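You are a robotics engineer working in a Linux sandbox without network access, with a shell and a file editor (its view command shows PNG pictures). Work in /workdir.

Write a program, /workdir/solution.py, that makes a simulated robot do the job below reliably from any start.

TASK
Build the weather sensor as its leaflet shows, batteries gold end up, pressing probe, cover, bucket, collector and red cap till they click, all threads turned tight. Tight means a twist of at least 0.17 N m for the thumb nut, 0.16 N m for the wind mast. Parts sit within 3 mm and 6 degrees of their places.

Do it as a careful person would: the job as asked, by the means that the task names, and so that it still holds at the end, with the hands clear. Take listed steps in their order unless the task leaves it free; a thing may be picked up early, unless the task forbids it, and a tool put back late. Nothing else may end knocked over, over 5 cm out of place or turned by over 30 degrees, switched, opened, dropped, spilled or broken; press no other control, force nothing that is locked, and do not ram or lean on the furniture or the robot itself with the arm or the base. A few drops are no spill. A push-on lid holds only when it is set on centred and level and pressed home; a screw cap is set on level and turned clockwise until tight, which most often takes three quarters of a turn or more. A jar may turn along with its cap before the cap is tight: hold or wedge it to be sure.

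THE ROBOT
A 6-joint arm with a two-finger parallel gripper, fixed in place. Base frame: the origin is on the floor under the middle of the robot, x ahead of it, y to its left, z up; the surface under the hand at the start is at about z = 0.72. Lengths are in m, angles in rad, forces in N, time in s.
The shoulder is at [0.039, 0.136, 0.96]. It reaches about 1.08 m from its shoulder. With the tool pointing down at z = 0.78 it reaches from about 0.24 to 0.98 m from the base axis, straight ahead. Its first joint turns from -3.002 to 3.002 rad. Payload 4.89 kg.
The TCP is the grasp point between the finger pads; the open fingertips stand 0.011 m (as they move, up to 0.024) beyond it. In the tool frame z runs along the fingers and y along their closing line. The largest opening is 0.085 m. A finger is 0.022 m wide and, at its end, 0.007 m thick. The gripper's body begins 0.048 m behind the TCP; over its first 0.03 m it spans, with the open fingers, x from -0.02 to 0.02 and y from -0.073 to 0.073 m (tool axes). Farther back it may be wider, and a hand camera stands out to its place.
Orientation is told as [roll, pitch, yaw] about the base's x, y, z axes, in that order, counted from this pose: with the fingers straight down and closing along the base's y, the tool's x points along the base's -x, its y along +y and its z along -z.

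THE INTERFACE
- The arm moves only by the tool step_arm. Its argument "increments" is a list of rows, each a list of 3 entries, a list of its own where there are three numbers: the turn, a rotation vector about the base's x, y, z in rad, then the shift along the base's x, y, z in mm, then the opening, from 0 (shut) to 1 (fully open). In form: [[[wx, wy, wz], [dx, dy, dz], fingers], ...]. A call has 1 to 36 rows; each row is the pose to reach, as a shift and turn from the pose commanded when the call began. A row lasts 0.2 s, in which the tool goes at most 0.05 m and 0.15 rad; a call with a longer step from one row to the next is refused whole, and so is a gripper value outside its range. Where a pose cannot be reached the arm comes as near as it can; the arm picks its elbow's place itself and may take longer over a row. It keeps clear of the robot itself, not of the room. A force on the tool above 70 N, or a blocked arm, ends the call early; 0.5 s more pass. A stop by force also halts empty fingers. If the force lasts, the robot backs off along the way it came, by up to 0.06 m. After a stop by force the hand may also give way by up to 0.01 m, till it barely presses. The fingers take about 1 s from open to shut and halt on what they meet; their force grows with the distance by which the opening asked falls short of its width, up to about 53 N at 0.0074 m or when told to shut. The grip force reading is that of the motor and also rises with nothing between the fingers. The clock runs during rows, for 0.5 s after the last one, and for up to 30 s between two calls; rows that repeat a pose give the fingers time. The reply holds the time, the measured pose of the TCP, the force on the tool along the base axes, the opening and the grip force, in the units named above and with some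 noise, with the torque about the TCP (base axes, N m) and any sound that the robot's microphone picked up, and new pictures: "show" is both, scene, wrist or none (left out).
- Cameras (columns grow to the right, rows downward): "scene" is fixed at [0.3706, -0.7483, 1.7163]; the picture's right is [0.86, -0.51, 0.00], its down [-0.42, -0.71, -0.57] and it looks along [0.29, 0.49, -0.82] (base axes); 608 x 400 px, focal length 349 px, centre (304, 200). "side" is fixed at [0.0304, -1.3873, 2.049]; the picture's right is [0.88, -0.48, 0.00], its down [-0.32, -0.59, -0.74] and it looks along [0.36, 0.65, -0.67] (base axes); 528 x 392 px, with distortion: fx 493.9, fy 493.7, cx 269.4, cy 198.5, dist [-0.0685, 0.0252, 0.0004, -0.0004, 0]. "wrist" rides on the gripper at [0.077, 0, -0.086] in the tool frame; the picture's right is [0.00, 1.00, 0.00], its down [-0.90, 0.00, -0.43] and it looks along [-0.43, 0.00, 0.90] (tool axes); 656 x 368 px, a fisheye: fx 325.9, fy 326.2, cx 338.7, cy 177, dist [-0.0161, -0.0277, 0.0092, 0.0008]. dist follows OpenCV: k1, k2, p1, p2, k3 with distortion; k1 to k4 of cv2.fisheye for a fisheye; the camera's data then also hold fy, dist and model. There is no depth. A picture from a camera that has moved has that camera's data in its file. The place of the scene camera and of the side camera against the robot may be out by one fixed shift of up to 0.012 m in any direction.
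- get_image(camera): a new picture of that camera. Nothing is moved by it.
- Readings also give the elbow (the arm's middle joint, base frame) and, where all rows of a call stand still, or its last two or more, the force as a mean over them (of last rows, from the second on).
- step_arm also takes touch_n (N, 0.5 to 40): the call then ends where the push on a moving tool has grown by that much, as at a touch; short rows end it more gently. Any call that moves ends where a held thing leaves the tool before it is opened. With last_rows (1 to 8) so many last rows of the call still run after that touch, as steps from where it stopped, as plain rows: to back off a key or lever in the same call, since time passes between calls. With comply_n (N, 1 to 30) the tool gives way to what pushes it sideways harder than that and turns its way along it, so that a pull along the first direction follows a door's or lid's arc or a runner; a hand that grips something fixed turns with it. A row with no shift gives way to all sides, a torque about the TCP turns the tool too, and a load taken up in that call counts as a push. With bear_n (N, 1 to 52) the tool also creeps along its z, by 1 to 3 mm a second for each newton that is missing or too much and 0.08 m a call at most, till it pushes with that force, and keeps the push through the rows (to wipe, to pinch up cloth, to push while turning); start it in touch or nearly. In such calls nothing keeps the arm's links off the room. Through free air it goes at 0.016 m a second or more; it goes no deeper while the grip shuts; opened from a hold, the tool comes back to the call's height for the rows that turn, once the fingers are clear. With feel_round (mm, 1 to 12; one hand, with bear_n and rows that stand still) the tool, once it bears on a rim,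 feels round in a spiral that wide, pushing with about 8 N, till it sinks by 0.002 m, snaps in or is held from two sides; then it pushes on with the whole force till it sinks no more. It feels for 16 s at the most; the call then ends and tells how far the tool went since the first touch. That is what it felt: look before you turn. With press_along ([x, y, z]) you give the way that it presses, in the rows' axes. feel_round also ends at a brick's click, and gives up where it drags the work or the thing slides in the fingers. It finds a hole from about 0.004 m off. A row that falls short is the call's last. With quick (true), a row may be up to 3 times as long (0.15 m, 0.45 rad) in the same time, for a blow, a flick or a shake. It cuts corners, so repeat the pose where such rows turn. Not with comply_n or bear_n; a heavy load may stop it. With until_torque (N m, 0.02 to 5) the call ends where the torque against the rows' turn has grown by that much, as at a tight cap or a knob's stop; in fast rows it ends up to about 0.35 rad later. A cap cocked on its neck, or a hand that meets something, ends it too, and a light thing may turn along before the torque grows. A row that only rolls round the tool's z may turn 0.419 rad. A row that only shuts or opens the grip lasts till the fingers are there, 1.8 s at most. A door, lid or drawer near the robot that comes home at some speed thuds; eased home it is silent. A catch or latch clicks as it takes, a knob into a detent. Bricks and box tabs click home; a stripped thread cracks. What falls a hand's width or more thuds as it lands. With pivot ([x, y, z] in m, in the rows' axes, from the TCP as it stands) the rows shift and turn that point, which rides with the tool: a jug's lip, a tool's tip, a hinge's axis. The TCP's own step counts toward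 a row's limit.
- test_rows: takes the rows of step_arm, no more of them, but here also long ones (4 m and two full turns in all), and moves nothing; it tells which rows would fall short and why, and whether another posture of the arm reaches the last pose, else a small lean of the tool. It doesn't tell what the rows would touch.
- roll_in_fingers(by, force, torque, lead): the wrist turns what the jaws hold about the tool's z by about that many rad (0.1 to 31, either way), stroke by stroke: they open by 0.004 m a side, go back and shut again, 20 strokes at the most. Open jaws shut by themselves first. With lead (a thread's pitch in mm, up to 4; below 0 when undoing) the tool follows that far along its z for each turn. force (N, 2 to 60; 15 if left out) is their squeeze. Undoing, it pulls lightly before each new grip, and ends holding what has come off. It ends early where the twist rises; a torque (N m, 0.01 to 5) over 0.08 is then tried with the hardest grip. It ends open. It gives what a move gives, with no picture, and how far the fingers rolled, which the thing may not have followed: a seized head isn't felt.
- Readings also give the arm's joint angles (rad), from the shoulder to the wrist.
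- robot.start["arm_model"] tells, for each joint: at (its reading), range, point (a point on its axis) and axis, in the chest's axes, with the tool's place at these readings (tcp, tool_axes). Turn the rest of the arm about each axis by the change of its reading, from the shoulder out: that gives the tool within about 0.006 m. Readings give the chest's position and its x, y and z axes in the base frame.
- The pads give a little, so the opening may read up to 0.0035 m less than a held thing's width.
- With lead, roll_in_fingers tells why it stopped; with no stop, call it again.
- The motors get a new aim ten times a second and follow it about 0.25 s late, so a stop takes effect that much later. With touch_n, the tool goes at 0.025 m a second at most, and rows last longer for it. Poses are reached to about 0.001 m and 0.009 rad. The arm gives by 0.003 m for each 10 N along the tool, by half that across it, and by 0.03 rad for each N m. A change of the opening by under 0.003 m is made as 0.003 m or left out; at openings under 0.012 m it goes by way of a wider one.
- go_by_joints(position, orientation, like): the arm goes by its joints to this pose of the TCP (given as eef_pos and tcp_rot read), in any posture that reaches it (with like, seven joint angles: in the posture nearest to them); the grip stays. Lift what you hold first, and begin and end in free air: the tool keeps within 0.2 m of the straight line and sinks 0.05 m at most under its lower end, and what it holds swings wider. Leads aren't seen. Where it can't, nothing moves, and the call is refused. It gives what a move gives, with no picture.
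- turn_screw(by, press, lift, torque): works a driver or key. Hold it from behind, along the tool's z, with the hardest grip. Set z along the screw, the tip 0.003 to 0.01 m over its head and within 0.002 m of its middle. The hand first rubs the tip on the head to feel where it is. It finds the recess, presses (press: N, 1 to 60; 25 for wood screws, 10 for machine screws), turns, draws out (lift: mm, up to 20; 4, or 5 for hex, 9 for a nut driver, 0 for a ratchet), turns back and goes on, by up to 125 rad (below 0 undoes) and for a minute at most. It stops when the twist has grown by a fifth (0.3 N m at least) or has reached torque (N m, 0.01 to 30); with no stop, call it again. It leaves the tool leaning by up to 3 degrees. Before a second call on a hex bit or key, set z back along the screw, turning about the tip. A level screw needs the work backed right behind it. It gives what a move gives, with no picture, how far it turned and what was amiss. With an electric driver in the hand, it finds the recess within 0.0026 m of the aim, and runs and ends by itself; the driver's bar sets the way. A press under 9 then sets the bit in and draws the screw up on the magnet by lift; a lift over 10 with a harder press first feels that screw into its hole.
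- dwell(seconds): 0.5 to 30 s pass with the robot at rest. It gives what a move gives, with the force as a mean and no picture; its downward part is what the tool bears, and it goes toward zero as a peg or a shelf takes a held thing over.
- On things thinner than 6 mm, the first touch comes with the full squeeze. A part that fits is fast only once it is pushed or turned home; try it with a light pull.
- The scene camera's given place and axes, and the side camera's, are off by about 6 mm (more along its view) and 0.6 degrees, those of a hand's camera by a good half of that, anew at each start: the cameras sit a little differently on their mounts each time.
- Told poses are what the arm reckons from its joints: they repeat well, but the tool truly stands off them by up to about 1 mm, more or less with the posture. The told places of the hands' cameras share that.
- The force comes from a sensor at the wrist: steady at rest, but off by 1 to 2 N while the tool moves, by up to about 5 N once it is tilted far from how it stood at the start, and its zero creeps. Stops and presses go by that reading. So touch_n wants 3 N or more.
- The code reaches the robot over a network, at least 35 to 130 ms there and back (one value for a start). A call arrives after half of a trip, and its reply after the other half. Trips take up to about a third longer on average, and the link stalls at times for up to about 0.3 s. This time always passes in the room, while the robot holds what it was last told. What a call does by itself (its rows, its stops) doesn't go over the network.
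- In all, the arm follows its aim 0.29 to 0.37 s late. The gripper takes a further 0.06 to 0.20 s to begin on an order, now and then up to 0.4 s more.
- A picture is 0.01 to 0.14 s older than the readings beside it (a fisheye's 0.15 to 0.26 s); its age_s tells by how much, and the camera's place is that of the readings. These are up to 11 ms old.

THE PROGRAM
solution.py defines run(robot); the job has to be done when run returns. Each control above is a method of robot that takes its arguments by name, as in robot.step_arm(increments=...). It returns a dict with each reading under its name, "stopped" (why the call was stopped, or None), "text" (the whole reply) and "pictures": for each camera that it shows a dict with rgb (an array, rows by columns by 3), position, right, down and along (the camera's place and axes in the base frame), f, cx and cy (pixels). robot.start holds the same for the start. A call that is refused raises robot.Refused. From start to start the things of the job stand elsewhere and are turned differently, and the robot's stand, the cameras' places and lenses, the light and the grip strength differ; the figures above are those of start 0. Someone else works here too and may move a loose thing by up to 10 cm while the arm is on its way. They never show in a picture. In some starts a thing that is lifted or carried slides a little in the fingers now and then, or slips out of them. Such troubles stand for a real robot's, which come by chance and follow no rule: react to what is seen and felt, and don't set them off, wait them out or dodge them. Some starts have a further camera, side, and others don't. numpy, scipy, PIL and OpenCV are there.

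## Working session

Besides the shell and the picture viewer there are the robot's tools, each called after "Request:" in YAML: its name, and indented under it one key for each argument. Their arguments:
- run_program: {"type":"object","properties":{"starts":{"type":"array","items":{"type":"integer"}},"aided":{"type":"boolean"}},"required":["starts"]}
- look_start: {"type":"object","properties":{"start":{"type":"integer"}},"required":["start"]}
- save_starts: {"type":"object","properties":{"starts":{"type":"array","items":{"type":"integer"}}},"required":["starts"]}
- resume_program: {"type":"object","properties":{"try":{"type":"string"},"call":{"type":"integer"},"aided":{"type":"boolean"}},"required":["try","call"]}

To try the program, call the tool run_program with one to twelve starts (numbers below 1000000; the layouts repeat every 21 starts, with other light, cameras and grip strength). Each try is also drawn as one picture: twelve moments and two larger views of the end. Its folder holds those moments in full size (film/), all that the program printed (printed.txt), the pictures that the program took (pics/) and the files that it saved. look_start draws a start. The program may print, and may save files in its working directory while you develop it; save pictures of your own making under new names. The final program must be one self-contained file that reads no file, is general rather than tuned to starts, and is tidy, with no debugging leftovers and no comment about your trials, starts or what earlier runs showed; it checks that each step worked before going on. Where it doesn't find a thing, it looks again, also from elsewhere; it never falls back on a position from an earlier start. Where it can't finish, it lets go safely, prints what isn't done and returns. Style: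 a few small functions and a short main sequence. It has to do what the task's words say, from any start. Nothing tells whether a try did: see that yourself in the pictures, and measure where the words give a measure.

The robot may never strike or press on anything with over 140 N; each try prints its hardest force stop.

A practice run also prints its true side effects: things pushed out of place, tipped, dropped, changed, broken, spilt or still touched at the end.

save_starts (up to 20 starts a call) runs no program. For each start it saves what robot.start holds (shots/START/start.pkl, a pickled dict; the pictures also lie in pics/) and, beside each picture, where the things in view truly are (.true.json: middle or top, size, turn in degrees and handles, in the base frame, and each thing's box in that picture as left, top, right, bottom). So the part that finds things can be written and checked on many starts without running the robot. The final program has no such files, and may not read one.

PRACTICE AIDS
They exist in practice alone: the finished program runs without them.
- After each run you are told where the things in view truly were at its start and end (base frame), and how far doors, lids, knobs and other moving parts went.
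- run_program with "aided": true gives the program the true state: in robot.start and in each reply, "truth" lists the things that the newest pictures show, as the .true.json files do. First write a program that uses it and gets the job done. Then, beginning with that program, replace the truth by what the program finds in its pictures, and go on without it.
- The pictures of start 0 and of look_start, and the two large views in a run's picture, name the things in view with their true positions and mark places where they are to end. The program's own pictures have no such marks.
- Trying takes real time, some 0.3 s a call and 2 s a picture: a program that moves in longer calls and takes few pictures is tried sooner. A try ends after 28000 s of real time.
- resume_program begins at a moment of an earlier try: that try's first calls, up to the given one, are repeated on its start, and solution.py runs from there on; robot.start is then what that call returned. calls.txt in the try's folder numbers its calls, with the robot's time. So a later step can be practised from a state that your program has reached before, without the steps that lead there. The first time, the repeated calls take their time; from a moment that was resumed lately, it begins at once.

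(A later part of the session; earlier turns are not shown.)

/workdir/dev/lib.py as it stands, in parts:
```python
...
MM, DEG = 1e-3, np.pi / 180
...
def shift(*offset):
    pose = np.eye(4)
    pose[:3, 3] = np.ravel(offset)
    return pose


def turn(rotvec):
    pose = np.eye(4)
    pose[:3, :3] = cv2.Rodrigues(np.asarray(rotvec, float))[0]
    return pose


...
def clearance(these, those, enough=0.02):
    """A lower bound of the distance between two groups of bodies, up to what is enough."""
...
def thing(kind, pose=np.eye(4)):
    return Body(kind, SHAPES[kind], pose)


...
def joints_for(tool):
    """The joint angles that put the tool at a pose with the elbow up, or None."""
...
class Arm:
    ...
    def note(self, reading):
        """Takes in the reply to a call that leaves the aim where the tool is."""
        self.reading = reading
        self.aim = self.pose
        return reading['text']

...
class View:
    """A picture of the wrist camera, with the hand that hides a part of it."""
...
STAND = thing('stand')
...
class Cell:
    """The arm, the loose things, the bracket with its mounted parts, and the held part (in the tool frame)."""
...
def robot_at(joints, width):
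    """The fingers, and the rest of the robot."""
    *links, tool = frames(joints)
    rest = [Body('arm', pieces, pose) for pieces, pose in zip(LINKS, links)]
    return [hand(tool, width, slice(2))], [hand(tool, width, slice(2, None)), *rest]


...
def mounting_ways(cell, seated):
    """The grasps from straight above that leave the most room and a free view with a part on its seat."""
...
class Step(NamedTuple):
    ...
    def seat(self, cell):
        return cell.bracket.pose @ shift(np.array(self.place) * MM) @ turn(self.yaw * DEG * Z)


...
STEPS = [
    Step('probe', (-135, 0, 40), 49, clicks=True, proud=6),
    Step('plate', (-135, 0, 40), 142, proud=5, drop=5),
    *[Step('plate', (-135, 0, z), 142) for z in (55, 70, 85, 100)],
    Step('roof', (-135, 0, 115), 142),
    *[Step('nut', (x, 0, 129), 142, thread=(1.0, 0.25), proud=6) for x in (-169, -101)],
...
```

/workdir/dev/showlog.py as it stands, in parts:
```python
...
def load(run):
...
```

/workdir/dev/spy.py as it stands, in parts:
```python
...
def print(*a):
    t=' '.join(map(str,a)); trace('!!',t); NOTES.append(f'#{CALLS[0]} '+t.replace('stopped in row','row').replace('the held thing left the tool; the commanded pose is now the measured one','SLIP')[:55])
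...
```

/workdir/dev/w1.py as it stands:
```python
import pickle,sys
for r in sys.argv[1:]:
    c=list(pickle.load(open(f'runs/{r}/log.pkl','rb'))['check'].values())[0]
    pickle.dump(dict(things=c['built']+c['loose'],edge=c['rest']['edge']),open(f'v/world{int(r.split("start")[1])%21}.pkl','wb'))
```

Request:
run_program:
  starts: [0,2,4,5,6,8,9,11,18,20]

```text
start 0: the program ran to its end; ended at 1868 s after 683 calls; force stops 0; side effects: none; picture: runs/020_start0/film.png
truly, at the start (base frame, m): sensor bracket middle [0.755, -0.2, 0.791], turned -90.0 degrees; shield plate middle [0.583, -0.095, 0.728], turned -7.0 degrees; shield plate middle [0.598, 0.089, 0.728], turned -80.0 degrees; shield plate middle [0.531, 0.234, 0.728], turned -78.0 degrees; shield plate middle [0.905, 0.293, 0.728], turned -33.0 degrees; shield plate middle [0.692, 0.215, 0.728], turned -57.0 degrees; solar roof middle [0.779, 0.063, 0.727], turned -154.0 degrees; green battery middle [0.585, -0.008, 0.745], turned 168.0 degrees; green battery middle [0.576, -0.188, 0.745], turned 149.0 degrees; green battery middle [0.624, -0.525, 0.745], turned 175.0 degrees; wind vane middle [0.557, -0.579, 0.733], turned -87.0 degrees; cup rotor middle [0.778, -0.621, 0.742], turned 1.0 degrees; leaf guard middle [0.654, -0.627, 0.733], turned 81.0 degrees; temperature probe middle [0.669, -0.055, 0.728], turned -97.0 degrees; thumb nut middle [0.801, 0.222, 0.728], turned 90.0 degrees; thumb nut middle [0.619, -0.17, 0.728], turned -131.0 degrees
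truly, at the end (base frame, m): sensor bracket middle [0.755, -0.2, 0.791], turned -90.0 degrees; shield plate middle [0.755, -0.065, 0.767], turned -90.0 degrees; shield plate middle [0.755, -0.066, 0.782], turned -90.0 degrees; shield plate middle [0.755, -0.066, 0.812], turned 90.0 degrees; shield plate middle [0.755, -0.066, 0.827], turned -90.0 degrees; shield plate middle [0.755, -0.066, 0.797], turned -90.0 degrees; solar roof middle [0.755, -0.066, 0.842], turned 90.0 degrees; green battery middle [0.734, -0.165, 0.785], turned -162.0 degrees; green battery middle [0.755, -0.165, 0.785], turned 119.0 degrees; green battery middle [0.775, -0.165, 0.785], turned 71.0 degrees; wind vane middle [0.754, -0.244, 0.903], turned -90.0 degrees; cup rotor middle [0.765, -0.23, 0.939], turned 33.0 degrees; leaf guard middle [0.755, -0.336, 0.84], turned 111.0 degrees; temperature probe middle [0.755, -0.065, 0.787], turned 17.0 degrees; thumb nut middle [0.755, -0.099, 0.857], turned 36.0 degrees; thumb nut middle [0.755, -0.031, 0.857], turned -163.0 degrees
built 20/20; #203 plate: the plate is not where it was

start 2: the program ran to its end; ended at 2202 s after 857 calls; force stops 0; side effects: none; picture: runs/020_start2/film.png
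truly, at the start (base frame, m): sensor bracket middle [0.655, -0.2, 0.791], turned -90.0 degrees; shield plate middle [0.533, -0.062, 0.728], turned -84.0 degrees; shield plate middle [0.487, 0.062, 0.728], turned 78.0 degrees; shield plate middle [0.486, 0.173, 0.728], turned -175.0 degrees; shield plate middle [0.732, 0.23, 0.728], turned 171.0 degrees; shield plate middle [0.62, 0.224, 0.728], turned 89.0 degrees; solar roof middle [0.675, 0.051, 0.727], turned 1.0 degrees; green battery middle [0.448, -0.319, 0.745], turned -44.0 degrees; green battery middle [0.477, -0.441, 0.745], turned -16.0 degrees; green battery middle [0.45, -0.205, 0.745], turned 179.0 degrees; wind vane middle [0.465, -0.629, 0.733], turned -96.0 degrees; cup rotor middle [0.574, -0.499, 0.742], turned -81.0 degrees; leaf guard middle [0.604, -0.652, 0.733], turned -135.0 degrees; temperature probe middle [0.575, 0.043, 0.728], turned 125.0 degrees; thumb nut middle [0.488, -0.221, 0.728], turned -92.0 degrees; thumb nut middle [0.785, -0.107, 0.728], turned 21.0 degrees
truly, at the end (base frame, m): sensor bracket middle [0.655, -0.2, 0.791], turned -90.0 degrees; shield plate middle [0.654, -0.066, 0.767], turned -90.0 degrees; shield plate middle [0.654, -0.065, 0.782], turned -91.0 degrees; shield plate middle [0.654, -0.064, 0.827], turned 89.0 degrees; shield plate middle [0.654, -0.065, 0.797], turned 90.0 degrees; shield plate middle [0.655, -0.065, 0.812], turned -90.0 degrees; solar roof middle [0.654, -0.065, 0.842], turned -90.0 degrees; green battery middle [0.634, -0.166, 0.785], turned 31.0 degrees; green battery middle [0.675, -0.164, 0.785], turned -150.0 degrees; green battery middle [0.654, -0.165, 0.785], turned 164.0 degrees; wind vane middle [0.655, -0.245, 0.903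], turned -90.0 degrees; cup rotor middle [0.656, -0.249, 0.939], turned -87.0 degrees; leaf guard middle [0.655, -0.335, 0.84], turned -124.0 degrees; temperature probe middle [0.654, -0.065, 0.787], turned 174.0 degrees; thumb nut middle [0.654, -0.099, 0.857], turned -97.0 degrees; thumb nut middle [0.654, -0.031, 0.857], turned -15.0 degrees
built 20/20; #151 plate: row 22: SLIP; #222 plate: the plate is not where it was; #410 battery: a place is out of reach; #466 battery: a place is out of reach; #688 mast: row 11: SLIP

start 4: the program ran to its end; ended at 1603 s after 556 calls; force stops 0; side effects: none; picture: runs/020_start4/film.png
truly, at the start (base frame, m): sensor bracket middle [0.723, -0.07, 0.791], turned -90.0 degrees; shield plate middle [0.569, 0.13, 0.728], turned 161.0 degrees; shield plate middle [0.617, 0.363, 0.728], turned 93.0 degrees; shield plate middle [0.52, 0.386, 0.728], turned -15.0 degrees; shield plate middle [0.732, 0.439, 0.728], turned 50.0 degrees; shield plate middle [0.638, 0.252, 0.728], turned 167.0 degrees; solar roof middle [0.755, 0.257, 0.727], turned 91.0 degrees; green battery middle [0.827, 0.21, 0.745], turned -129.0 degrees; green battery middle [0.828, -0.188, 0.745], turned 124.0 degrees; green battery middle [0.588, -0.545, 0.745], turned -105.0 degrees; wind vane middle [0.525, -0.485, 0.733], turned -92.0 degrees; cup rotor middle [0.624, -0.379, 0.742], turned -106.0 degrees; leaf guard middle [0.793, -0.504, 0.733], turned 127.0 degrees; temperature probe middle [0.591, 0.053, 0.728], turned 41.0 degrees; thumb nut middle [0.833, -0.081, 0.728], turned -94.0 degrees; thumb nut middle [0.613, -0.258, 0.728], turned 37.0 degrees
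truly, at the end (base frame, m): sensor bracket middle [0.723, -0.07, 0.791], turned -90.0 degrees; shield plate middle [0.722, 0.066, 0.767], turned 91.0 degrees; shield plate middle [0.722, 0.066, 0.797], turned -89.0 degrees; shield plate middle [0.722, 0.065, 0.827], turned -89.0 degrees; shield plate middle [0.722, 0.065, 0.812], turned -89.0 degrees; shield plate middle [0.722, 0.066, 0.782], turned 91.0 degrees; solar roof middle [0.722, 0.065, 0.842], turned -89.0 degrees; green battery middle [0.701, -0.035, 0.785], turned -113.0 degrees; green battery middle [0.723, -0.035, 0.785], turned 95.0 degrees; wind vane middle [0.723, -0.113, 0.903], turned -90.0 degrees; cup rotor middle [0.725, -0.119, 0.939], turned -87.0 degrees; leaf guard middle [0.725, -0.204, 0.84], turned 142.0 degrees; temperature probe middle [0.722, 0.065, 0.787], turned -143.0 degrees; thumb nut middle [0.721, 0.099, 0.857], turned -113.0 degrees; thumb nut middle [0.722, 0.031, 0.857], turned 34.0 degrees; battery cover middle [0.723, -0.035, 0.788], turned 90.0 degrees
built 20/20

start 5: the program ran to its end; ended at 1722 s after 644 calls; force stops 0; side effects: none; picture: runs/020_start5/film.png
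truly, at the start (base frame, m): sensor bracket middle [0.522, -0.387, 0.791], turned -137.0 degrees; shield plate middle [0.521, -0.204, 0.728], turned 26.0 degrees; shield plate middle [0.578, -0.074, 0.728], turned -140.0 degrees; shield plate middle [0.67, 0.023, 0.728], turned 30.0 degrees; shield plate middle [0.906, -0.054, 0.728], turned 138.0 degrees; shield plate middle [0.756, -0.03, 0.728], turned -123.0 degrees; solar roof middle [0.846, -0.222, 0.727], turned 109.0 degrees; green battery middle [0.326, -0.46, 0.745], turned -136.0 degrees; green battery middle [0.323, -0.365, 0.745], turned -65.0 degrees; green battery middle [0.451, -0.596, 0.745], turned 5.0 degrees; wind vane middle [0.104, -0.629, 0.733], turned -66.0 degrees; cup rotor middle [0.204, -0.552, 0.742], turned -124.0 degrees; leaf guard middle [0.277, -0.672, 0.733], turned 127.0 degrees; temperature probe middle [0.656, -0.193, 0.728], turned 111.0 degrees; thumb nut middle [0.722, -0.139, 0.728], turned -52.0 degrees; thumb nut middle [0.678, -0.109, 0.728], turned 104.0 degrees
truly, at the end (base frame, m): sensor bracket middle [0.522, -0.387, 0.791], turned -137.0 degrees; shield plate middle [0.622, -0.295, 0.767], turned 43.0 degrees; shield plate middle [0.621, -0.295, 0.782], turned -137.0 degrees; shield plate middle [0.622, -0.295, 0.797], turned 43.0 degrees; shield plate middle [0.622, -0.295, 0.812], turned -137.0 degrees; shield plate middle [0.621, -0.295, 0.827], turned -138.0 degrees; solar roof middle [0.621, -0.294, 0.842], turned -136.0 degrees; green battery middle [0.535, -0.347, 0.785], turned -92.0 degrees; green battery middle [0.548, -0.363, 0.785], turned -97.0 degrees; green battery middle [0.562, -0.378, 0.785], turned -162.0 degrees; wind vane middle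 [0.49, -0.417, 0.903], turned -137.0 degrees; cup rotor middle [0.487, -0.422, 0.939], turned -134.0 degrees; leaf guard middle [0.423, -0.478, 0.84], turned 154.0 degrees; temperature probe middle [0.622, -0.294, 0.787], turned -90.0 degrees; thumb nut middle [0.646, -0.272, 0.857], turned -74.0 degrees; thumb nut middle [0.596, -0.318, 0.857], turned 50.0 degrees
built 20/20; #158 plate: the plate is not where it was

start 6: the program ran to its end; ended at 1037 s after 338 calls; force stops 0; side effects: none; picture: runs/020_start6/film.png
truly, at the start (base frame, m): sensor bracket middle [0.608, -0.329, 0.791], turned -134.0 degrees; shield plate middle [0.579, -0.126, 0.728], turned -120.0 degrees; shield plate middle [0.81, 0.019, 0.728], turned -52.0 degrees; shield plate middle [0.875, 0.122, 0.728], turned 106.0 degrees; shield plate middle [0.818, -0.266, 0.728], turned -137.0 degrees; shield plate middle [0.936, 0.036, 0.728], turned 51.0 degrees; solar roof middle [0.948, -0.201, 0.727], turned 20.0 degrees; green battery middle [0.63, -0.428, 0.745], turned 13.0 degrees; green battery middle [0.483, -0.185, 0.745], turned -89.0 degrees; green battery middle [0.608, -0.484, 0.745], turned 112.0 degrees; wind vane middle [0.168, -0.466, 0.733], turned -132.0 degrees; cup rotor middle [0.272, -0.522, 0.742], turned 63.0 degrees; leaf guard middle [0.304, -0.692, 0.733], turned 109.0 degrees; temperature probe middle [0.341, -0.428, 0.728], turned 16.0 degrees; thumb nut middle [0.754, -0.363, 0.728], turned 164.0 degrees; thumb nut middle [0.709, -0.426, 0.728], turned 49.0 degrees
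truly, at the end (base frame, m): sensor bracket middle [0.608, -0.329, 0.791], turned -134.0 degrees; shield plate middle [0.702, -0.232, 0.782], turned -134.0 degrees; shield plate middle [0.703, -0.233, 0.797], turned 46.0 degrees; shield plate middle [0.702, -0.233, 0.827], turned -134.0 degrees; shield plate middle [0.702, -0.233, 0.767], turned -134.0 degrees; shield plate middle [0.703, -0.232, 0.812], turned 46.0 degrees; solar roof middle [0.703, -0.233, 0.842], turned 46.0 degrees; green battery middle [0.633, -0.304, 0.785], turned 74.0 degrees; green battery middle [0.618, -0.29, 0.785], turned -74.0 degrees; green battery middle [0.647, -0.319, 0.785], turned -82.0 degrees; wind vane middle [0.168, -0.466, 0.733], turned -132.0 degrees; cup rotor middle [0.272, -0.522, 0.742], turned 63.0 degrees; leaf guard middle [0.304, -0.692, 0.733], turned 109.0 degrees; temperature probe middle [0.702, -0.233, 0.787], turned -59.0 degrees; thumb nut middle [0.726, -0.208, 0.857], turned 141.0 degrees; thumb nut middle [0.678, -0.257, 0.857], turned 32.0 degrees
built 12/20; #337 cover: the cover is out of sight; CRASH TypeError("'int' object is not subscriptable")

start 8: the program ran to its end; ended at 1747 s after 619 calls; force stops 0; side effects: none; picture: runs/020_start8/film.png
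truly, at the start (base frame, m): sensor bracket middle [0.534, 0.251, 0.791], turned -45.0 degrees; shield plate middle [0.332, 0.242, 0.728], turned -57.0 degrees; shield plate middle [0.154, 0.311, 0.728], turned -13.0 degrees; shield plate middle [0.081, 0.434, 0.728], turned 0.0 degrees; shield plate middle [0.403, 0.623, 0.728], turned -165.0 degrees; shield plate middle [0.208, 0.518, 0.728], turned -169.0 degrees; solar roof middle [0.284, 0.421, 0.727], turned 102.0 degrees; green battery middle [0.643, 0.277, 0.745], turned -69.0 degrees; green battery middle [0.706, 0.312, 0.745], turned 72.0 degrees; green battery middle [0.606, 0.312, 0.745], turned -125.0 degrees; wind vane middle [0.766, -0.177, 0.733], turned -120.0 degrees; cup rotor middle [0.69, -0.042, 0.742], turned -50.0 degrees; leaf guard middle [0.943, -0.02, 0.733], turned -98.0 degrees; temperature probe middle [0.405, 0.095, 0.728], turned 117.0 degrees; thumb nut middle [0.555, 0.427, 0.728], turned 135.0 degrees; thumb nut middle [0.43, 0.178, 0.728], turned 162.0 degrees
truly, at the end (base frame, m): sensor bracket middle [0.534, 0.251, 0.791], turned -45.0 degrees; shield plate middle [0.438, 0.347, 0.767], turned -45.0 degrees; shield plate middle [0.438, 0.346, 0.812], turned -45.0 degrees; shield plate middle [0.439, 0.346, 0.827], turned -45.0 degrees; shield plate middle [0.439, 0.346, 0.782], turned 135.0 degrees; shield plate middle [0.438, 0.347, 0.797], turned 135.0 degrees; solar roof middle [0.438, 0.346, 0.842], turned -45.0 degrees; green battery middle [0.494, 0.262, 0.785], turned -24.0 degrees; green battery middle [0.524, 0.291, 0.785], turned -92.0 degrees; green battery middle [0.509, 0.276, 0.785], turned -155.0 degrees; wind vane middle [0.565, 0.22, 0.903], turned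 -45.0 degrees; cup rotor middle [0.57, 0.218, 0.939], turned -39.0 degrees; leaf guard middle [0.629, 0.156, 0.84], turned -84.0 degrees; temperature probe middle [0.438, 0.346, 0.787], turned -155.0 degrees; thumb nut middle [0.414, 0.37, 0.857], turned 100.0 degrees; thumb nut middle [0.462, 0.322, 0.857], turned 158.0 degrees
built 20/20; #125 plate: row 12: SLIP; #327 battery: a place is out of reach

start 9: the program ran to its end; ended at 1756 s after 646 calls; force stops 0; side effects: none; picture: runs/020_start9/film.png
truly, at the start (base frame, m): sensor bracket middle [0.705, -0.05, 0.791], turned -90.0 degrees; shield plate middle [0.545, 0.085, 0.728], turned -91.0 degrees; shield plate middle [0.615, 0.219, 0.728], turned 48.0 degrees; shield plate middle [0.581, 0.332, 0.728], turned 177.0 degrees; shield plate middle [0.851, 0.236, 0.728], turned 109.0 degrees; shield plate middle [0.591, 0.427, 0.728], turned 3.0 degrees; solar roof middle [0.771, 0.421, 0.727], turned 100.0 degrees; green battery middle [0.495, -0.051, 0.745], turned -104.0 degrees; green battery middle [0.619, -0.315, 0.745], turned 129.0 degrees; green battery middle [0.882, -0.329, 0.745], turned -115.0 degrees; wind vane middle [0.501, -0.267, 0.733], turned -95.0 degrees; cup rotor middle [0.555, -0.466, 0.742], turned 110.0 degrees; leaf guard middle [0.713, -0.506, 0.733], turned 133.0 degrees; temperature probe middle [0.86, 0.138, 0.728], turned -9.0 degrees; thumb nut middle [0.59, -0.004, 0.728], turned -32.0 degrees; thumb nut middle [0.817, -0.14, 0.728], turned 99.0 degrees
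truly, at the end (base frame, m): sensor bracket middle [0.705, -0.05, 0.791], turned -90.0 degrees; shield plate middle [0.705, 0.085, 0.767], turned -90.0 degrees; shield plate middle [0.705, 0.085, 0.782], turned -90.0 degrees; shield plate middle [0.705, 0.085, 0.797], turned 90.0 degrees; shield plate middle [0.704, 0.085, 0.827], turned -90.0 degrees; shield plate middle [0.705, 0.085, 0.812], turned -90.0 degrees; solar roof middle [0.705, 0.085, 0.842], turned -90.0 degrees; green battery middle [0.705, -0.015, 0.785], turned -134.0 degrees; green battery middle [0.683, -0.015, 0.785], turned -171.0 degrees; green battery middle [0.726, -0.015, 0.785], turned 110.0 degrees; wind vane middle [0.705, -0.093, 0.903], turned -90.0 degrees; cup rotor middle [0.694, -0.082, 0.939], turned 153.0 degrees; leaf guard middle [0.705, -0.185, 0.84], turned 148.0 degrees; temperature probe middle [0.704, 0.085, 0.787], turned 8.0 degrees; thumb nut middle [0.705, 0.119, 0.857], turned -34.0 degrees; thumb nut middle [0.705, 0.051, 0.857], turned 89.0 degrees
built 20/20; #160 plate: the plate is not where it was

start 11: the program ran to its end; ended at 1723 s after 602 calls; force stops 0; side effects: none; picture: runs/020_start11/film.png
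truly, at the start (base frame, m): sensor bracket middle [0.726, -0.324, 0.791], turned 47.0 degrees; shield plate middle [0.677, -0.086, 0.728], turned -122.0 degrees; shield plate middle [0.768, 0.003, 0.728], turned -141.0 degrees; shield plate middle [0.9, 0.121, 0.728], turned -129.0 degrees; shield plate middle [0.859, -0.046, 0.728], turned 71.0 degrees; shield plate middle [0.95, 0.05, 0.728], turned -142.0 degrees; solar roof middle [0.962, -0.113, 0.727], turned 165.0 degrees; green battery middle [0.586, -0.524, 0.745], turned 0.0 degrees; green battery middle [0.749, -0.177, 0.745], turned 140.0 degrees; green battery middle [0.385, -0.544, 0.745], turned -137.0 degrees; wind vane middle [0.294, -0.399, 0.733], turned -149.0 degrees; cup rotor middle [0.461, -0.61, 0.742], turned -76.0 degrees; leaf guard middle [0.318, -0.517, 0.733], turned 139.0 degrees; temperature probe middle [0.662, -0.244, 0.728], turned -126.0 degrees; thumb nut middle [0.944, -0.26, 0.728], turned -116.0 degrees; thumb nut middle [0.747, -0.433, 0.728], turned 38.0 degrees
truly, at the end (base frame, m): sensor bracket middle [0.726, -0.323, 0.791], turned 46.0 degrees; shield plate middle [0.633, -0.421, 0.767], turned 47.0 degrees; shield plate middle [0.632, -0.421, 0.797], turned 47.0 degrees; shield plate middle [0.632, -0.422, 0.827], turned 46.0 degrees; shield plate middle [0.632, -0.422, 0.782], turned -133.0 degrees; shield plate middle [0.633, -0.421, 0.812], turned 47.0 degrees; solar roof middle [0.633, -0.421, 0.842], turned 47.0 degrees; green battery middle [0.716, -0.363, 0.785], turned -178.0 degrees; green battery middle [0.701, -0.349, 0.785], turned -174.0 degrees; green battery middle [0.686, -0.335, 0.785], turned -119.0 degrees; wind vane middle [0.756,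 -0.291, 0.903], turned 46.0 degrees; cup rotor middle [0.756, -0.308, 0.939], turned -70.0 degrees; leaf guard middle [0.819, -0.226, 0.84], turned -179.0 degrees; temperature probe middle [0.632, -0.421, 0.787], turned 4.0 degrees; thumb nut middle [0.656, -0.397, 0.857], turned -144.0 degrees; thumb nut middle [0.609, -0.446, 0.857], turned 14.0 degrees
built 20/20

start 18: the program ran to its end; ended at 1551 s after 573 calls; force stops 0; side effects: none; picture: runs/020_start18/film.png
truly, at the start (base frame, m): sensor bracket middle [0.707, 0.135, 0.791], turned -91.0 degrees; shield plate middle [0.532, 0.283, 0.728], turned -78.0 degrees; shield plate middle [0.536, 0.404, 0.728], turned -96.0 degrees; shield plate middle [0.533, 0.627, 0.728], turned 96.0 degrees; shield plate middle [0.634, 0.449, 0.728], turned 62.0 degrees; shield plate middle [0.768, 0.657, 0.728], turned 4.0 degrees; solar roof middle [0.823, 0.249, 0.727], turned 86.0 degrees; green battery middle [0.62, 0.179, 0.745], turned -84.0 degrees; green battery middle [0.795, 0.115, 0.745], turned -159.0 degrees; green battery middle [0.834, 0.023, 0.745], turned -1.0 degrees; wind vane middle [0.506, -0.252, 0.733], turned -77.0 degrees; cup rotor middle [0.614, -0.2, 0.742], turned -98.0 degrees; leaf guard middle [0.823, -0.279, 0.733], turned 156.0 degrees; temperature probe middle [0.515, 0.496, 0.728], turned -22.0 degrees; thumb nut middle [0.837, 0.095, 0.728], turned -174.0 degrees; thumb nut middle [0.78, 0.395, 0.728], turned -27.0 degrees
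truly, at the end (base frame, m): sensor bracket middle [0.707, 0.135, 0.791], turned -91.0 degrees; shield plate middle [0.71, 0.27, 0.767], turned -91.0 degrees; shield plate middle [0.71, 0.27, 0.797], turned -91.0 degrees; shield plate middle [0.71, 0.27, 0.812], turned 89.0 degrees; shield plate middle [0.709, 0.27, 0.782], turned 89.0 degrees; shield plate middle [0.709, 0.269, 0.827], turned 89.0 degrees; solar roof middle [0.709, 0.27, 0.842], turned 89.0 degrees; green battery middle [0.708, 0.17, 0.785], turned -25.0 degrees; green battery middle [0.687, 0.171, 0.785], turned -145.0 degrees; green battery middle [0.728, 0.17, 0.785], turned 178.0 degrees; wind vane middle [0.705, 0.091, 0.903], turned -91.0 degrees; cup rotor middle [0.707, 0.086, 0.939], turned -88.0 degrees; leaf guard middle [0.704, -0.001, 0.84], turned 170.0 degrees; temperature probe middle [0.709, 0.27, 0.787], turned -160.0 degrees; thumb nut middle [0.709, 0.236, 0.857], turned 174.0 degrees; thumb nut middle [0.71, 0.304, 0.857], turned -63.0 degrees
built 20/20

start 20: the program ran to its end; ended at 1701 s after 590 calls; force stops 0; side effects: none; picture: runs/020_start20/film.png
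truly, at the start (base frame, m): sensor bracket middle [0.655, 0.2, 0.791], turned -90.0 degrees; shield plate middle [0.516, 0.34, 0.728], turned -1.0 degrees; shield plate middle [0.8, 0.578, 0.728], turned 117.0 degrees; shield plate middle [0.474, 0.665, 0.728], turned 106.0 degrees; shield plate middle [0.77, 0.466, 0.728], turned 169.0 degrees; shield plate middle [0.597, 0.626, 0.728], turned -82.0 degrees; solar roof middle [0.658, 0.475, 0.727], turned -90.0 degrees; green battery middle [0.774, 0.34, 0.745], turned -133.0 degrees; green battery middle [0.481, 0.462, 0.745], turned 144.0 degrees; green battery middle [0.778, 0.116, 0.745], turned -171.0 degrees; wind vane middle [0.462, -0.175, 0.733], turned -91.0 degrees; cup rotor middle [0.561, -0.098, 0.742], turned 179.0 degrees; leaf guard middle [0.835, -0.226, 0.733], turned 53.0 degrees; temperature probe middle [0.553, 0.444, 0.728], turned -115.0 degrees; thumb nut middle [0.697, 0.712, 0.728], turned 98.0 degrees; thumb nut middle [0.801, 0.272, 0.728], turned -78.0 degrees
truly, at the end (base frame, m): sensor bracket middle [0.655, 0.2, 0.791], turned -90.0 degrees; shield plate middle [0.655, 0.335, 0.767], turned 90.0 degrees; shield plate middle [0.655, 0.335, 0.827], turned -90.0 degrees; shield plate middle [0.655, 0.335, 0.812], turned 90.0 degrees; shield plate middle [0.655, 0.335, 0.782], turned -90.0 degrees; shield plate middle [0.655, 0.335, 0.797], turned -90.0 degrees; solar roof middle [0.655, 0.335, 0.842], turned 90.0 degrees; green battery middle [0.655, 0.235, 0.785], turned -87.0 degrees; green battery middle [0.676, 0.235, 0.785], turned -81.0 degrees; green battery middle [0.634, 0.235, 0.785], turned -156.0 degrees; wind vane middle [0.655, 0.155, 0.903], turned -90.0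 degrees; cup rotor middle [0.643, 0.167, 0.939], turned 154.0 degrees; leaf guard middle [0.655, 0.065, 0.84], turned 83.0 degrees; temperature probe middle [0.655, 0.335, 0.787], turned -149.0 degrees; thumb nut middle [0.655, 0.301, 0.857], turned 36.0 degrees; thumb nut middle [0.655, 0.369, 0.857], turned -126.0 degrees
built 20/20
```

```bash
cd /workdir; tail -42 runs/020_start6/trace.txt | cut -c1-170; grep 'matches cover' runs/020_start6/trace.txt | cut -c1-250
```

```text
  set_down cover (340.0,-380.0,-0.1) [108.1, -0.0, 0.0]
  low_route (14, [43, 49, 52, 54, 53, 51, 46])
  fit measure_held cover q=0.54 moved [0.2, -0.1, 0.0, -0.0, 0.1, 0.1] pic 100
  fit measure_held cover q=0.63 moved [-0.2, -0.3, 0.5, -0.1, -0.1, 0.1] pic 100
  fit measure_held cover q=0.64 moved [2.9, -0.2, -2.0, -0.1, -0.1, 0.1] pic 100
  fit measure_held cover q=0.64 moved [6.0, -0.2, -4.6, -0.1, -0.1, 0.1] pic 100
  fit measure_held cover q=0.13 moved [0.7, -0.4, 0.3, -0.0, -0.3, 0.9] pic 100
  #334 set_down<relocate  t=1031 (334.1,-381.8,34.0) F=[-0.9, -1.4, 0.4] Tz=0.19 w=73.5 g=46
  #335 set_down<relocate {'touch_n': 3} t=1032 (333.8,-382.1,27.3) F=[-0.9, -1.2, 0.6] Tz=0.19 w=73.5 g=46 stopped in row 6: TOUCH
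  #336 release<set_down  t=1034 (333.8,-382.0,27.3) F=[-0.9, -1.4, 0.4] Tz=0.2 w=85.1 g=0
  #337 release<set_down  t=1036 (285.3,-396.7,69.7) F=[-0.8, -0.3, 1.0] Tz=0.07 w=85.1 g=0
!! cover: the cover is out of sight
  #338 let_go<complete  t=1037 (249.2,-407.9,102.2) F=[-1.1, -1.0, 0.9] Tz=0.12 w=85.1 g=0
Traceback (most recent call last):
  File "solution.py", line 1729, in run
    try: (resumed if STATE else _run)(Spy(robot))
         ~~~~~~~~~~~~~~~~~~~~~~~~~~~~^^^^^^^^^^^^
  File "solution.py", line 1631, in run
    part = complete(cell, steps)
  File "solution.py", line 1618, in complete
    return recover(cell, steps) if attempt else mount(cell, steps[0])
           ~~~~~~~^^^^^^^^^^^^^
  File "solution.py", line 1603, in recover
    get_bearings(cell, steps)
    ~~~~~~~~~~~~^^^^^^^^^^^^^
  File "solution.py", line 1590, in get_bearings
    find_bracket(cell, survey)
    ~~~~~~~~~~~~^^^^^^^^^^^^^^
  File "solution.py", line 1185, in find_bracket
    matches = survey.matches([model], 1, []) + [survey.verify(model.at(old.pose), []) for old in cell.built[:1]]
              ~~~~~~~~~~~~~~^^^^^^^^^^^^^^^^
  File "solution.py", line 1692, in wrapped
    r=f(*a,**k)
  File "solution.py", line 745, in matches
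    score[:] = np.min([cv2.filter2D(self.layer(height)[hue] * free / 255, -1, kernel)
                                    ~~~~~~~~~~^^^^^^^^
  File "solution.py", line 709, in layer
    self.layers[step] = np.moveaxis(np.uint8(255 * total[..., :-1] / (total[..., -1:] + 255)), -1, 0).copy()
                                                   ~~~~~^^^^^^^^^^
TypeError: 'int' object is not subscriptable

== end  at call 338 real 1341s cpu 98s rss 408
  matches cover [('', 1.56, 354, -330, 0)]
  matches cover [('', 1.38, 354, -330, 0), ('', -0.03, 784, -269, 0)]
  matches cover [('', 1.41, 340, -380, 0)]
```

```bash
cd /workdir; grep -B14 -A6 'out of reach' runs/020_start8/trace.txt | cut -c1-170; echo; grep -B8 -A3 'out of reach' runs/020_start2/trace.txt | cut -c1-170; grep -c leant runs/020*/trace.txt
```

```text
  #316 line_up<insert  t=996 (494.1,262.2,126.6) F=[-0.4, 0.0, -0.3] Tz=0.0 w=13.9 g=54
  #317 slide_home<insert {'touch_n': 5} t=999 (494.6,261.7,98.1) F=[-0.4, 0.2, 1.2] Tz=0.01 w=13.9 g=54 stopped in row 9: TOUCH
   foot True [0.2, -0.2, 0.6, -0.2, 0.1, -0.1]
  #318 release<fasten  t=1000 (494.6,261.7,98.1) F=[-0.1, 0.2, 0.8] Tz=0.01 w=22.3 g=0
  #319 release<fasten  t=1001 (494.4,261.8,148.2) F=[0.1, 0.1, -0.6] Tz=0.0 w=22.3 g=0
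  fit confirm battery q=0.70 moved [-0.4, 0.3, 1.8, 0.7, -0.2, -0.0] pic 105
== 11 battery at call 320 real 1349s cpu 131s rss 410
 pick battery r=0.717 up=1 lean=0 open=34 hold=14
  fit approach battery q=0.66 moved [-0.5, -0.1, 0.0, 0.0, 0.0, 0.0] pic 106
  #323 seize<pick  t=1007 (705.7,312.2,83.6) F=[0.1, 0.6, 0.4] Tz=0.01 w=34.3 g=0
  #324 seize<pick {'touch_n': 5} t=1009 (705.4,311.6,58.2) F=[0.0, 0.3, 0.1] Tz=0.01 w=34.3 g=0
  #325 seize<pick  t=1011 (705.3,311.6,58.1) F=[-0.1, 0.6, 0.4] Tz=0.01 w=13.7 g=54
  fit seize battery q=0.55 moved [-0.2, -0.1, 0.0, -0.0, 0.0, 0.0] pic 107
  #327 pick<fetch  t=1013 (705.3,311.9,80.4) F=[-0.2, -0.3, -0.8] Tz=0.0 w=13.7 g=53
!! battery: a place is out of reach
  set_down battery (705.8,311.6,0.1) [0.0, 0.0, 0.0]
  low_route (1, [76])
  fit measure_held battery q=0.54 moved [0.0, 0.0, -0.0, -0.0, 0.0, -0.0] pic 108
  fit measure_held battery q=0.52 moved [0.3, -0.0, -0.5, 0.0, -0.1, 0.0] pic 108
  fit measure_held battery q=0.49 moved [-1.7, -0.1, -0.4, 0.0, 0.8, -0.0] pic 108
  fit measure_held battery q=0.59 moved [-3.1, -0.0, -1.2, 0.0, 1.6, -0.0] pic 108

== 11 battery at call 403 real 1499s cpu 190s rss 413
 pick battery r=0.607 up=1 lean=0 open=34 hold=14
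  fit approach battery q=0.66 moved [0.7, 0.2, 0.0, 0.0, 0.0, 0.0] pic 134
  #406 seize<pick  t=1164 (478.1,-440.8,83.2) F=[0.2, 1.3, 0.8] Tz=0.0 w=34.5 g=0
  #407 seize<pick {'touch_n': 5} t=1166 (477.8,-440.3,58.8) F=[0.1, 0.7, 1.3] Tz=-0.01 w=34.5 g=0
  #408 seize<pick  t=1168 (477.8,-440.3,58.8) F=[-0.1, 0.3, 1.2] Tz=0.0 w=14.0 g=55
  fit seize battery q=0.58 moved [-0.1, 0.8, 0.0, -0.0, -0.0, 0.0] pic 135
  #410 pick<fetch  t=1170 (477.7,-440.3,80.6) F=[-0.1, 1.4, 0.4] Tz=0.0 w=14.0 g=55
!! battery: a place is out of reach
  set_down battery (478.3,-440.8,0.4) [-0.0, 0.0, 0.0]
  low_route (1, [77])
  fit measure_held battery q=0.61 moved [0.0, -0.0, -0.0, 0.0, 0.0, 0.0] pic 136
--
== 11 battery at call 459 real 1641s cpu 260s rss 432
 pick battery r=0.607 up=1 lean=0 open=34 hold=14
  fit approach battery q=0.68 moved [0.2, 0.5, 0.0, 0.0, 0.0, 0.0] pic 157
  #462 seize<pick  t=1296 (477.6,-441.0,83.6) F=[0.3, 0.9, 1.6] Tz=0.01 w=34.0 g=0
  #463 seize<pick {'touch_n': 5} t=1298 (477.4,-440.5,58.4) F=[-0.1, 0.8, 1.4] Tz=0.0 w=34.0 g=0
  #464 seize<pick  t=1300 (477.5,-440.4,58.5) F=[0.2, 0.8, 1.5] Tz=0.0 w=14.0 g=54
  fit seize battery q=0.60 moved [0.1, 0.2, 0.0, 0.0, -0.0, 0.0] pic 158
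  #466 pick<fetch  t=1302 (477.6,-440.5,80.4) F=[0.7, 1.3, 0.7] Tz=-0.01 w=14.0 g=54
!! battery: a place is out of reach
  set_down battery (477.7,-440.3,0.4) [-0.0, 0.0, 0.0]
  low_route (1, [77])
  fit measure_held battery q=0.66 moved [-0.0, -0.0, 0.0, 0.0, -0.0, -0.0] pic 159
runs/020_start0/trace.txt:0
runs/020_start11/trace.txt:0
runs/020_start18/trace.txt:0
runs/020_start2/trace.txt:0
runs/020_start20/trace.txt:0
runs/020_start4/trace.txt:0
runs/020_start5/trace.txt:0
runs/020_start6/trace.txt:0
runs/020_start8/trace.txt:0
runs/020_start9/trace.txt:0
```

```bash
cd /workdir; python dev/w1.py 020_start{0,2,4,5,6,8,9,11,18,20}; cat > dev/r1.py <<'E'
import sys; sys.path[:0]=['/workdir','/workdir/dev']
from showlog import *
class R: start=pickle.load(open('/workdir/shots/0/start.pkl','rb'))
def cell_at(run,i):
    log=load(run); e=log[i]; cell=Cell(R); View.mount=e['mount']; T=[thing(*t) for t in e['things'][1:]]
    c=list(pickle.load(open(f'/workdir/runs/{run}/log.pkl','rb'))['check'].values())[0]; vars(cell).update(c['rest'])
    cell.built,cell.loose=T[:1],T[1:]; cell.arm.note(e['reply']); return cell,e
if __name__=='__main__':
    cell,e=cell_at('020_start8',107)
    print([(w.yaw,joints_for(w.tool)[5].round(3)) for w in mounting_ways(cell,thing('battery',STEPS[11].seat(cell)))])
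    cell,e=cell_at('020_start6',100); cell.loose.append(thing('cover',shift(.34,-.38,.72)@turn(108.1*DEG*Z)))
    for p in ((333.8,-382,27.3),(285.3,-396.7,69.7),(249.2,-407.9,102.2)):
        tool=cell.arm.pose; tool[:3,3]=np.array(p)*MM+.72*Z; j=joints_for(tool); print(p,j)
        if j is not None:
            f,r=robot_at(j,.085); print([round(clearance([b],[STAND],.1)*1e3) for b in f+r])
E
python dev/r1.py; python dev/showlog.py 020_start6 100 full
```

```text
[(75, np.float64(-0.212)), (105, np.float64(-0.736)), (255, np.float64(2.93)), (285, np.float64(2.406))]
(333.8, -382, 27.3) [-1.65827426  0.56101424  2.2968467   2.43182795  0.77949488  0.98536541]
[100, 100, 90, 40, 100]
(285.3, -396.7, 69.7) [-1.76508582  0.42711969  2.2629599   2.17223303  0.82814089  0.85320098]
[100, 100, 90, 12, 100]
(249.2, -407.9, 102.2) [-1.83935814  0.3477553   2.21510014  1.98892263  0.86672962  0.76851096]
[100, 100, 91, -1, 100]
```

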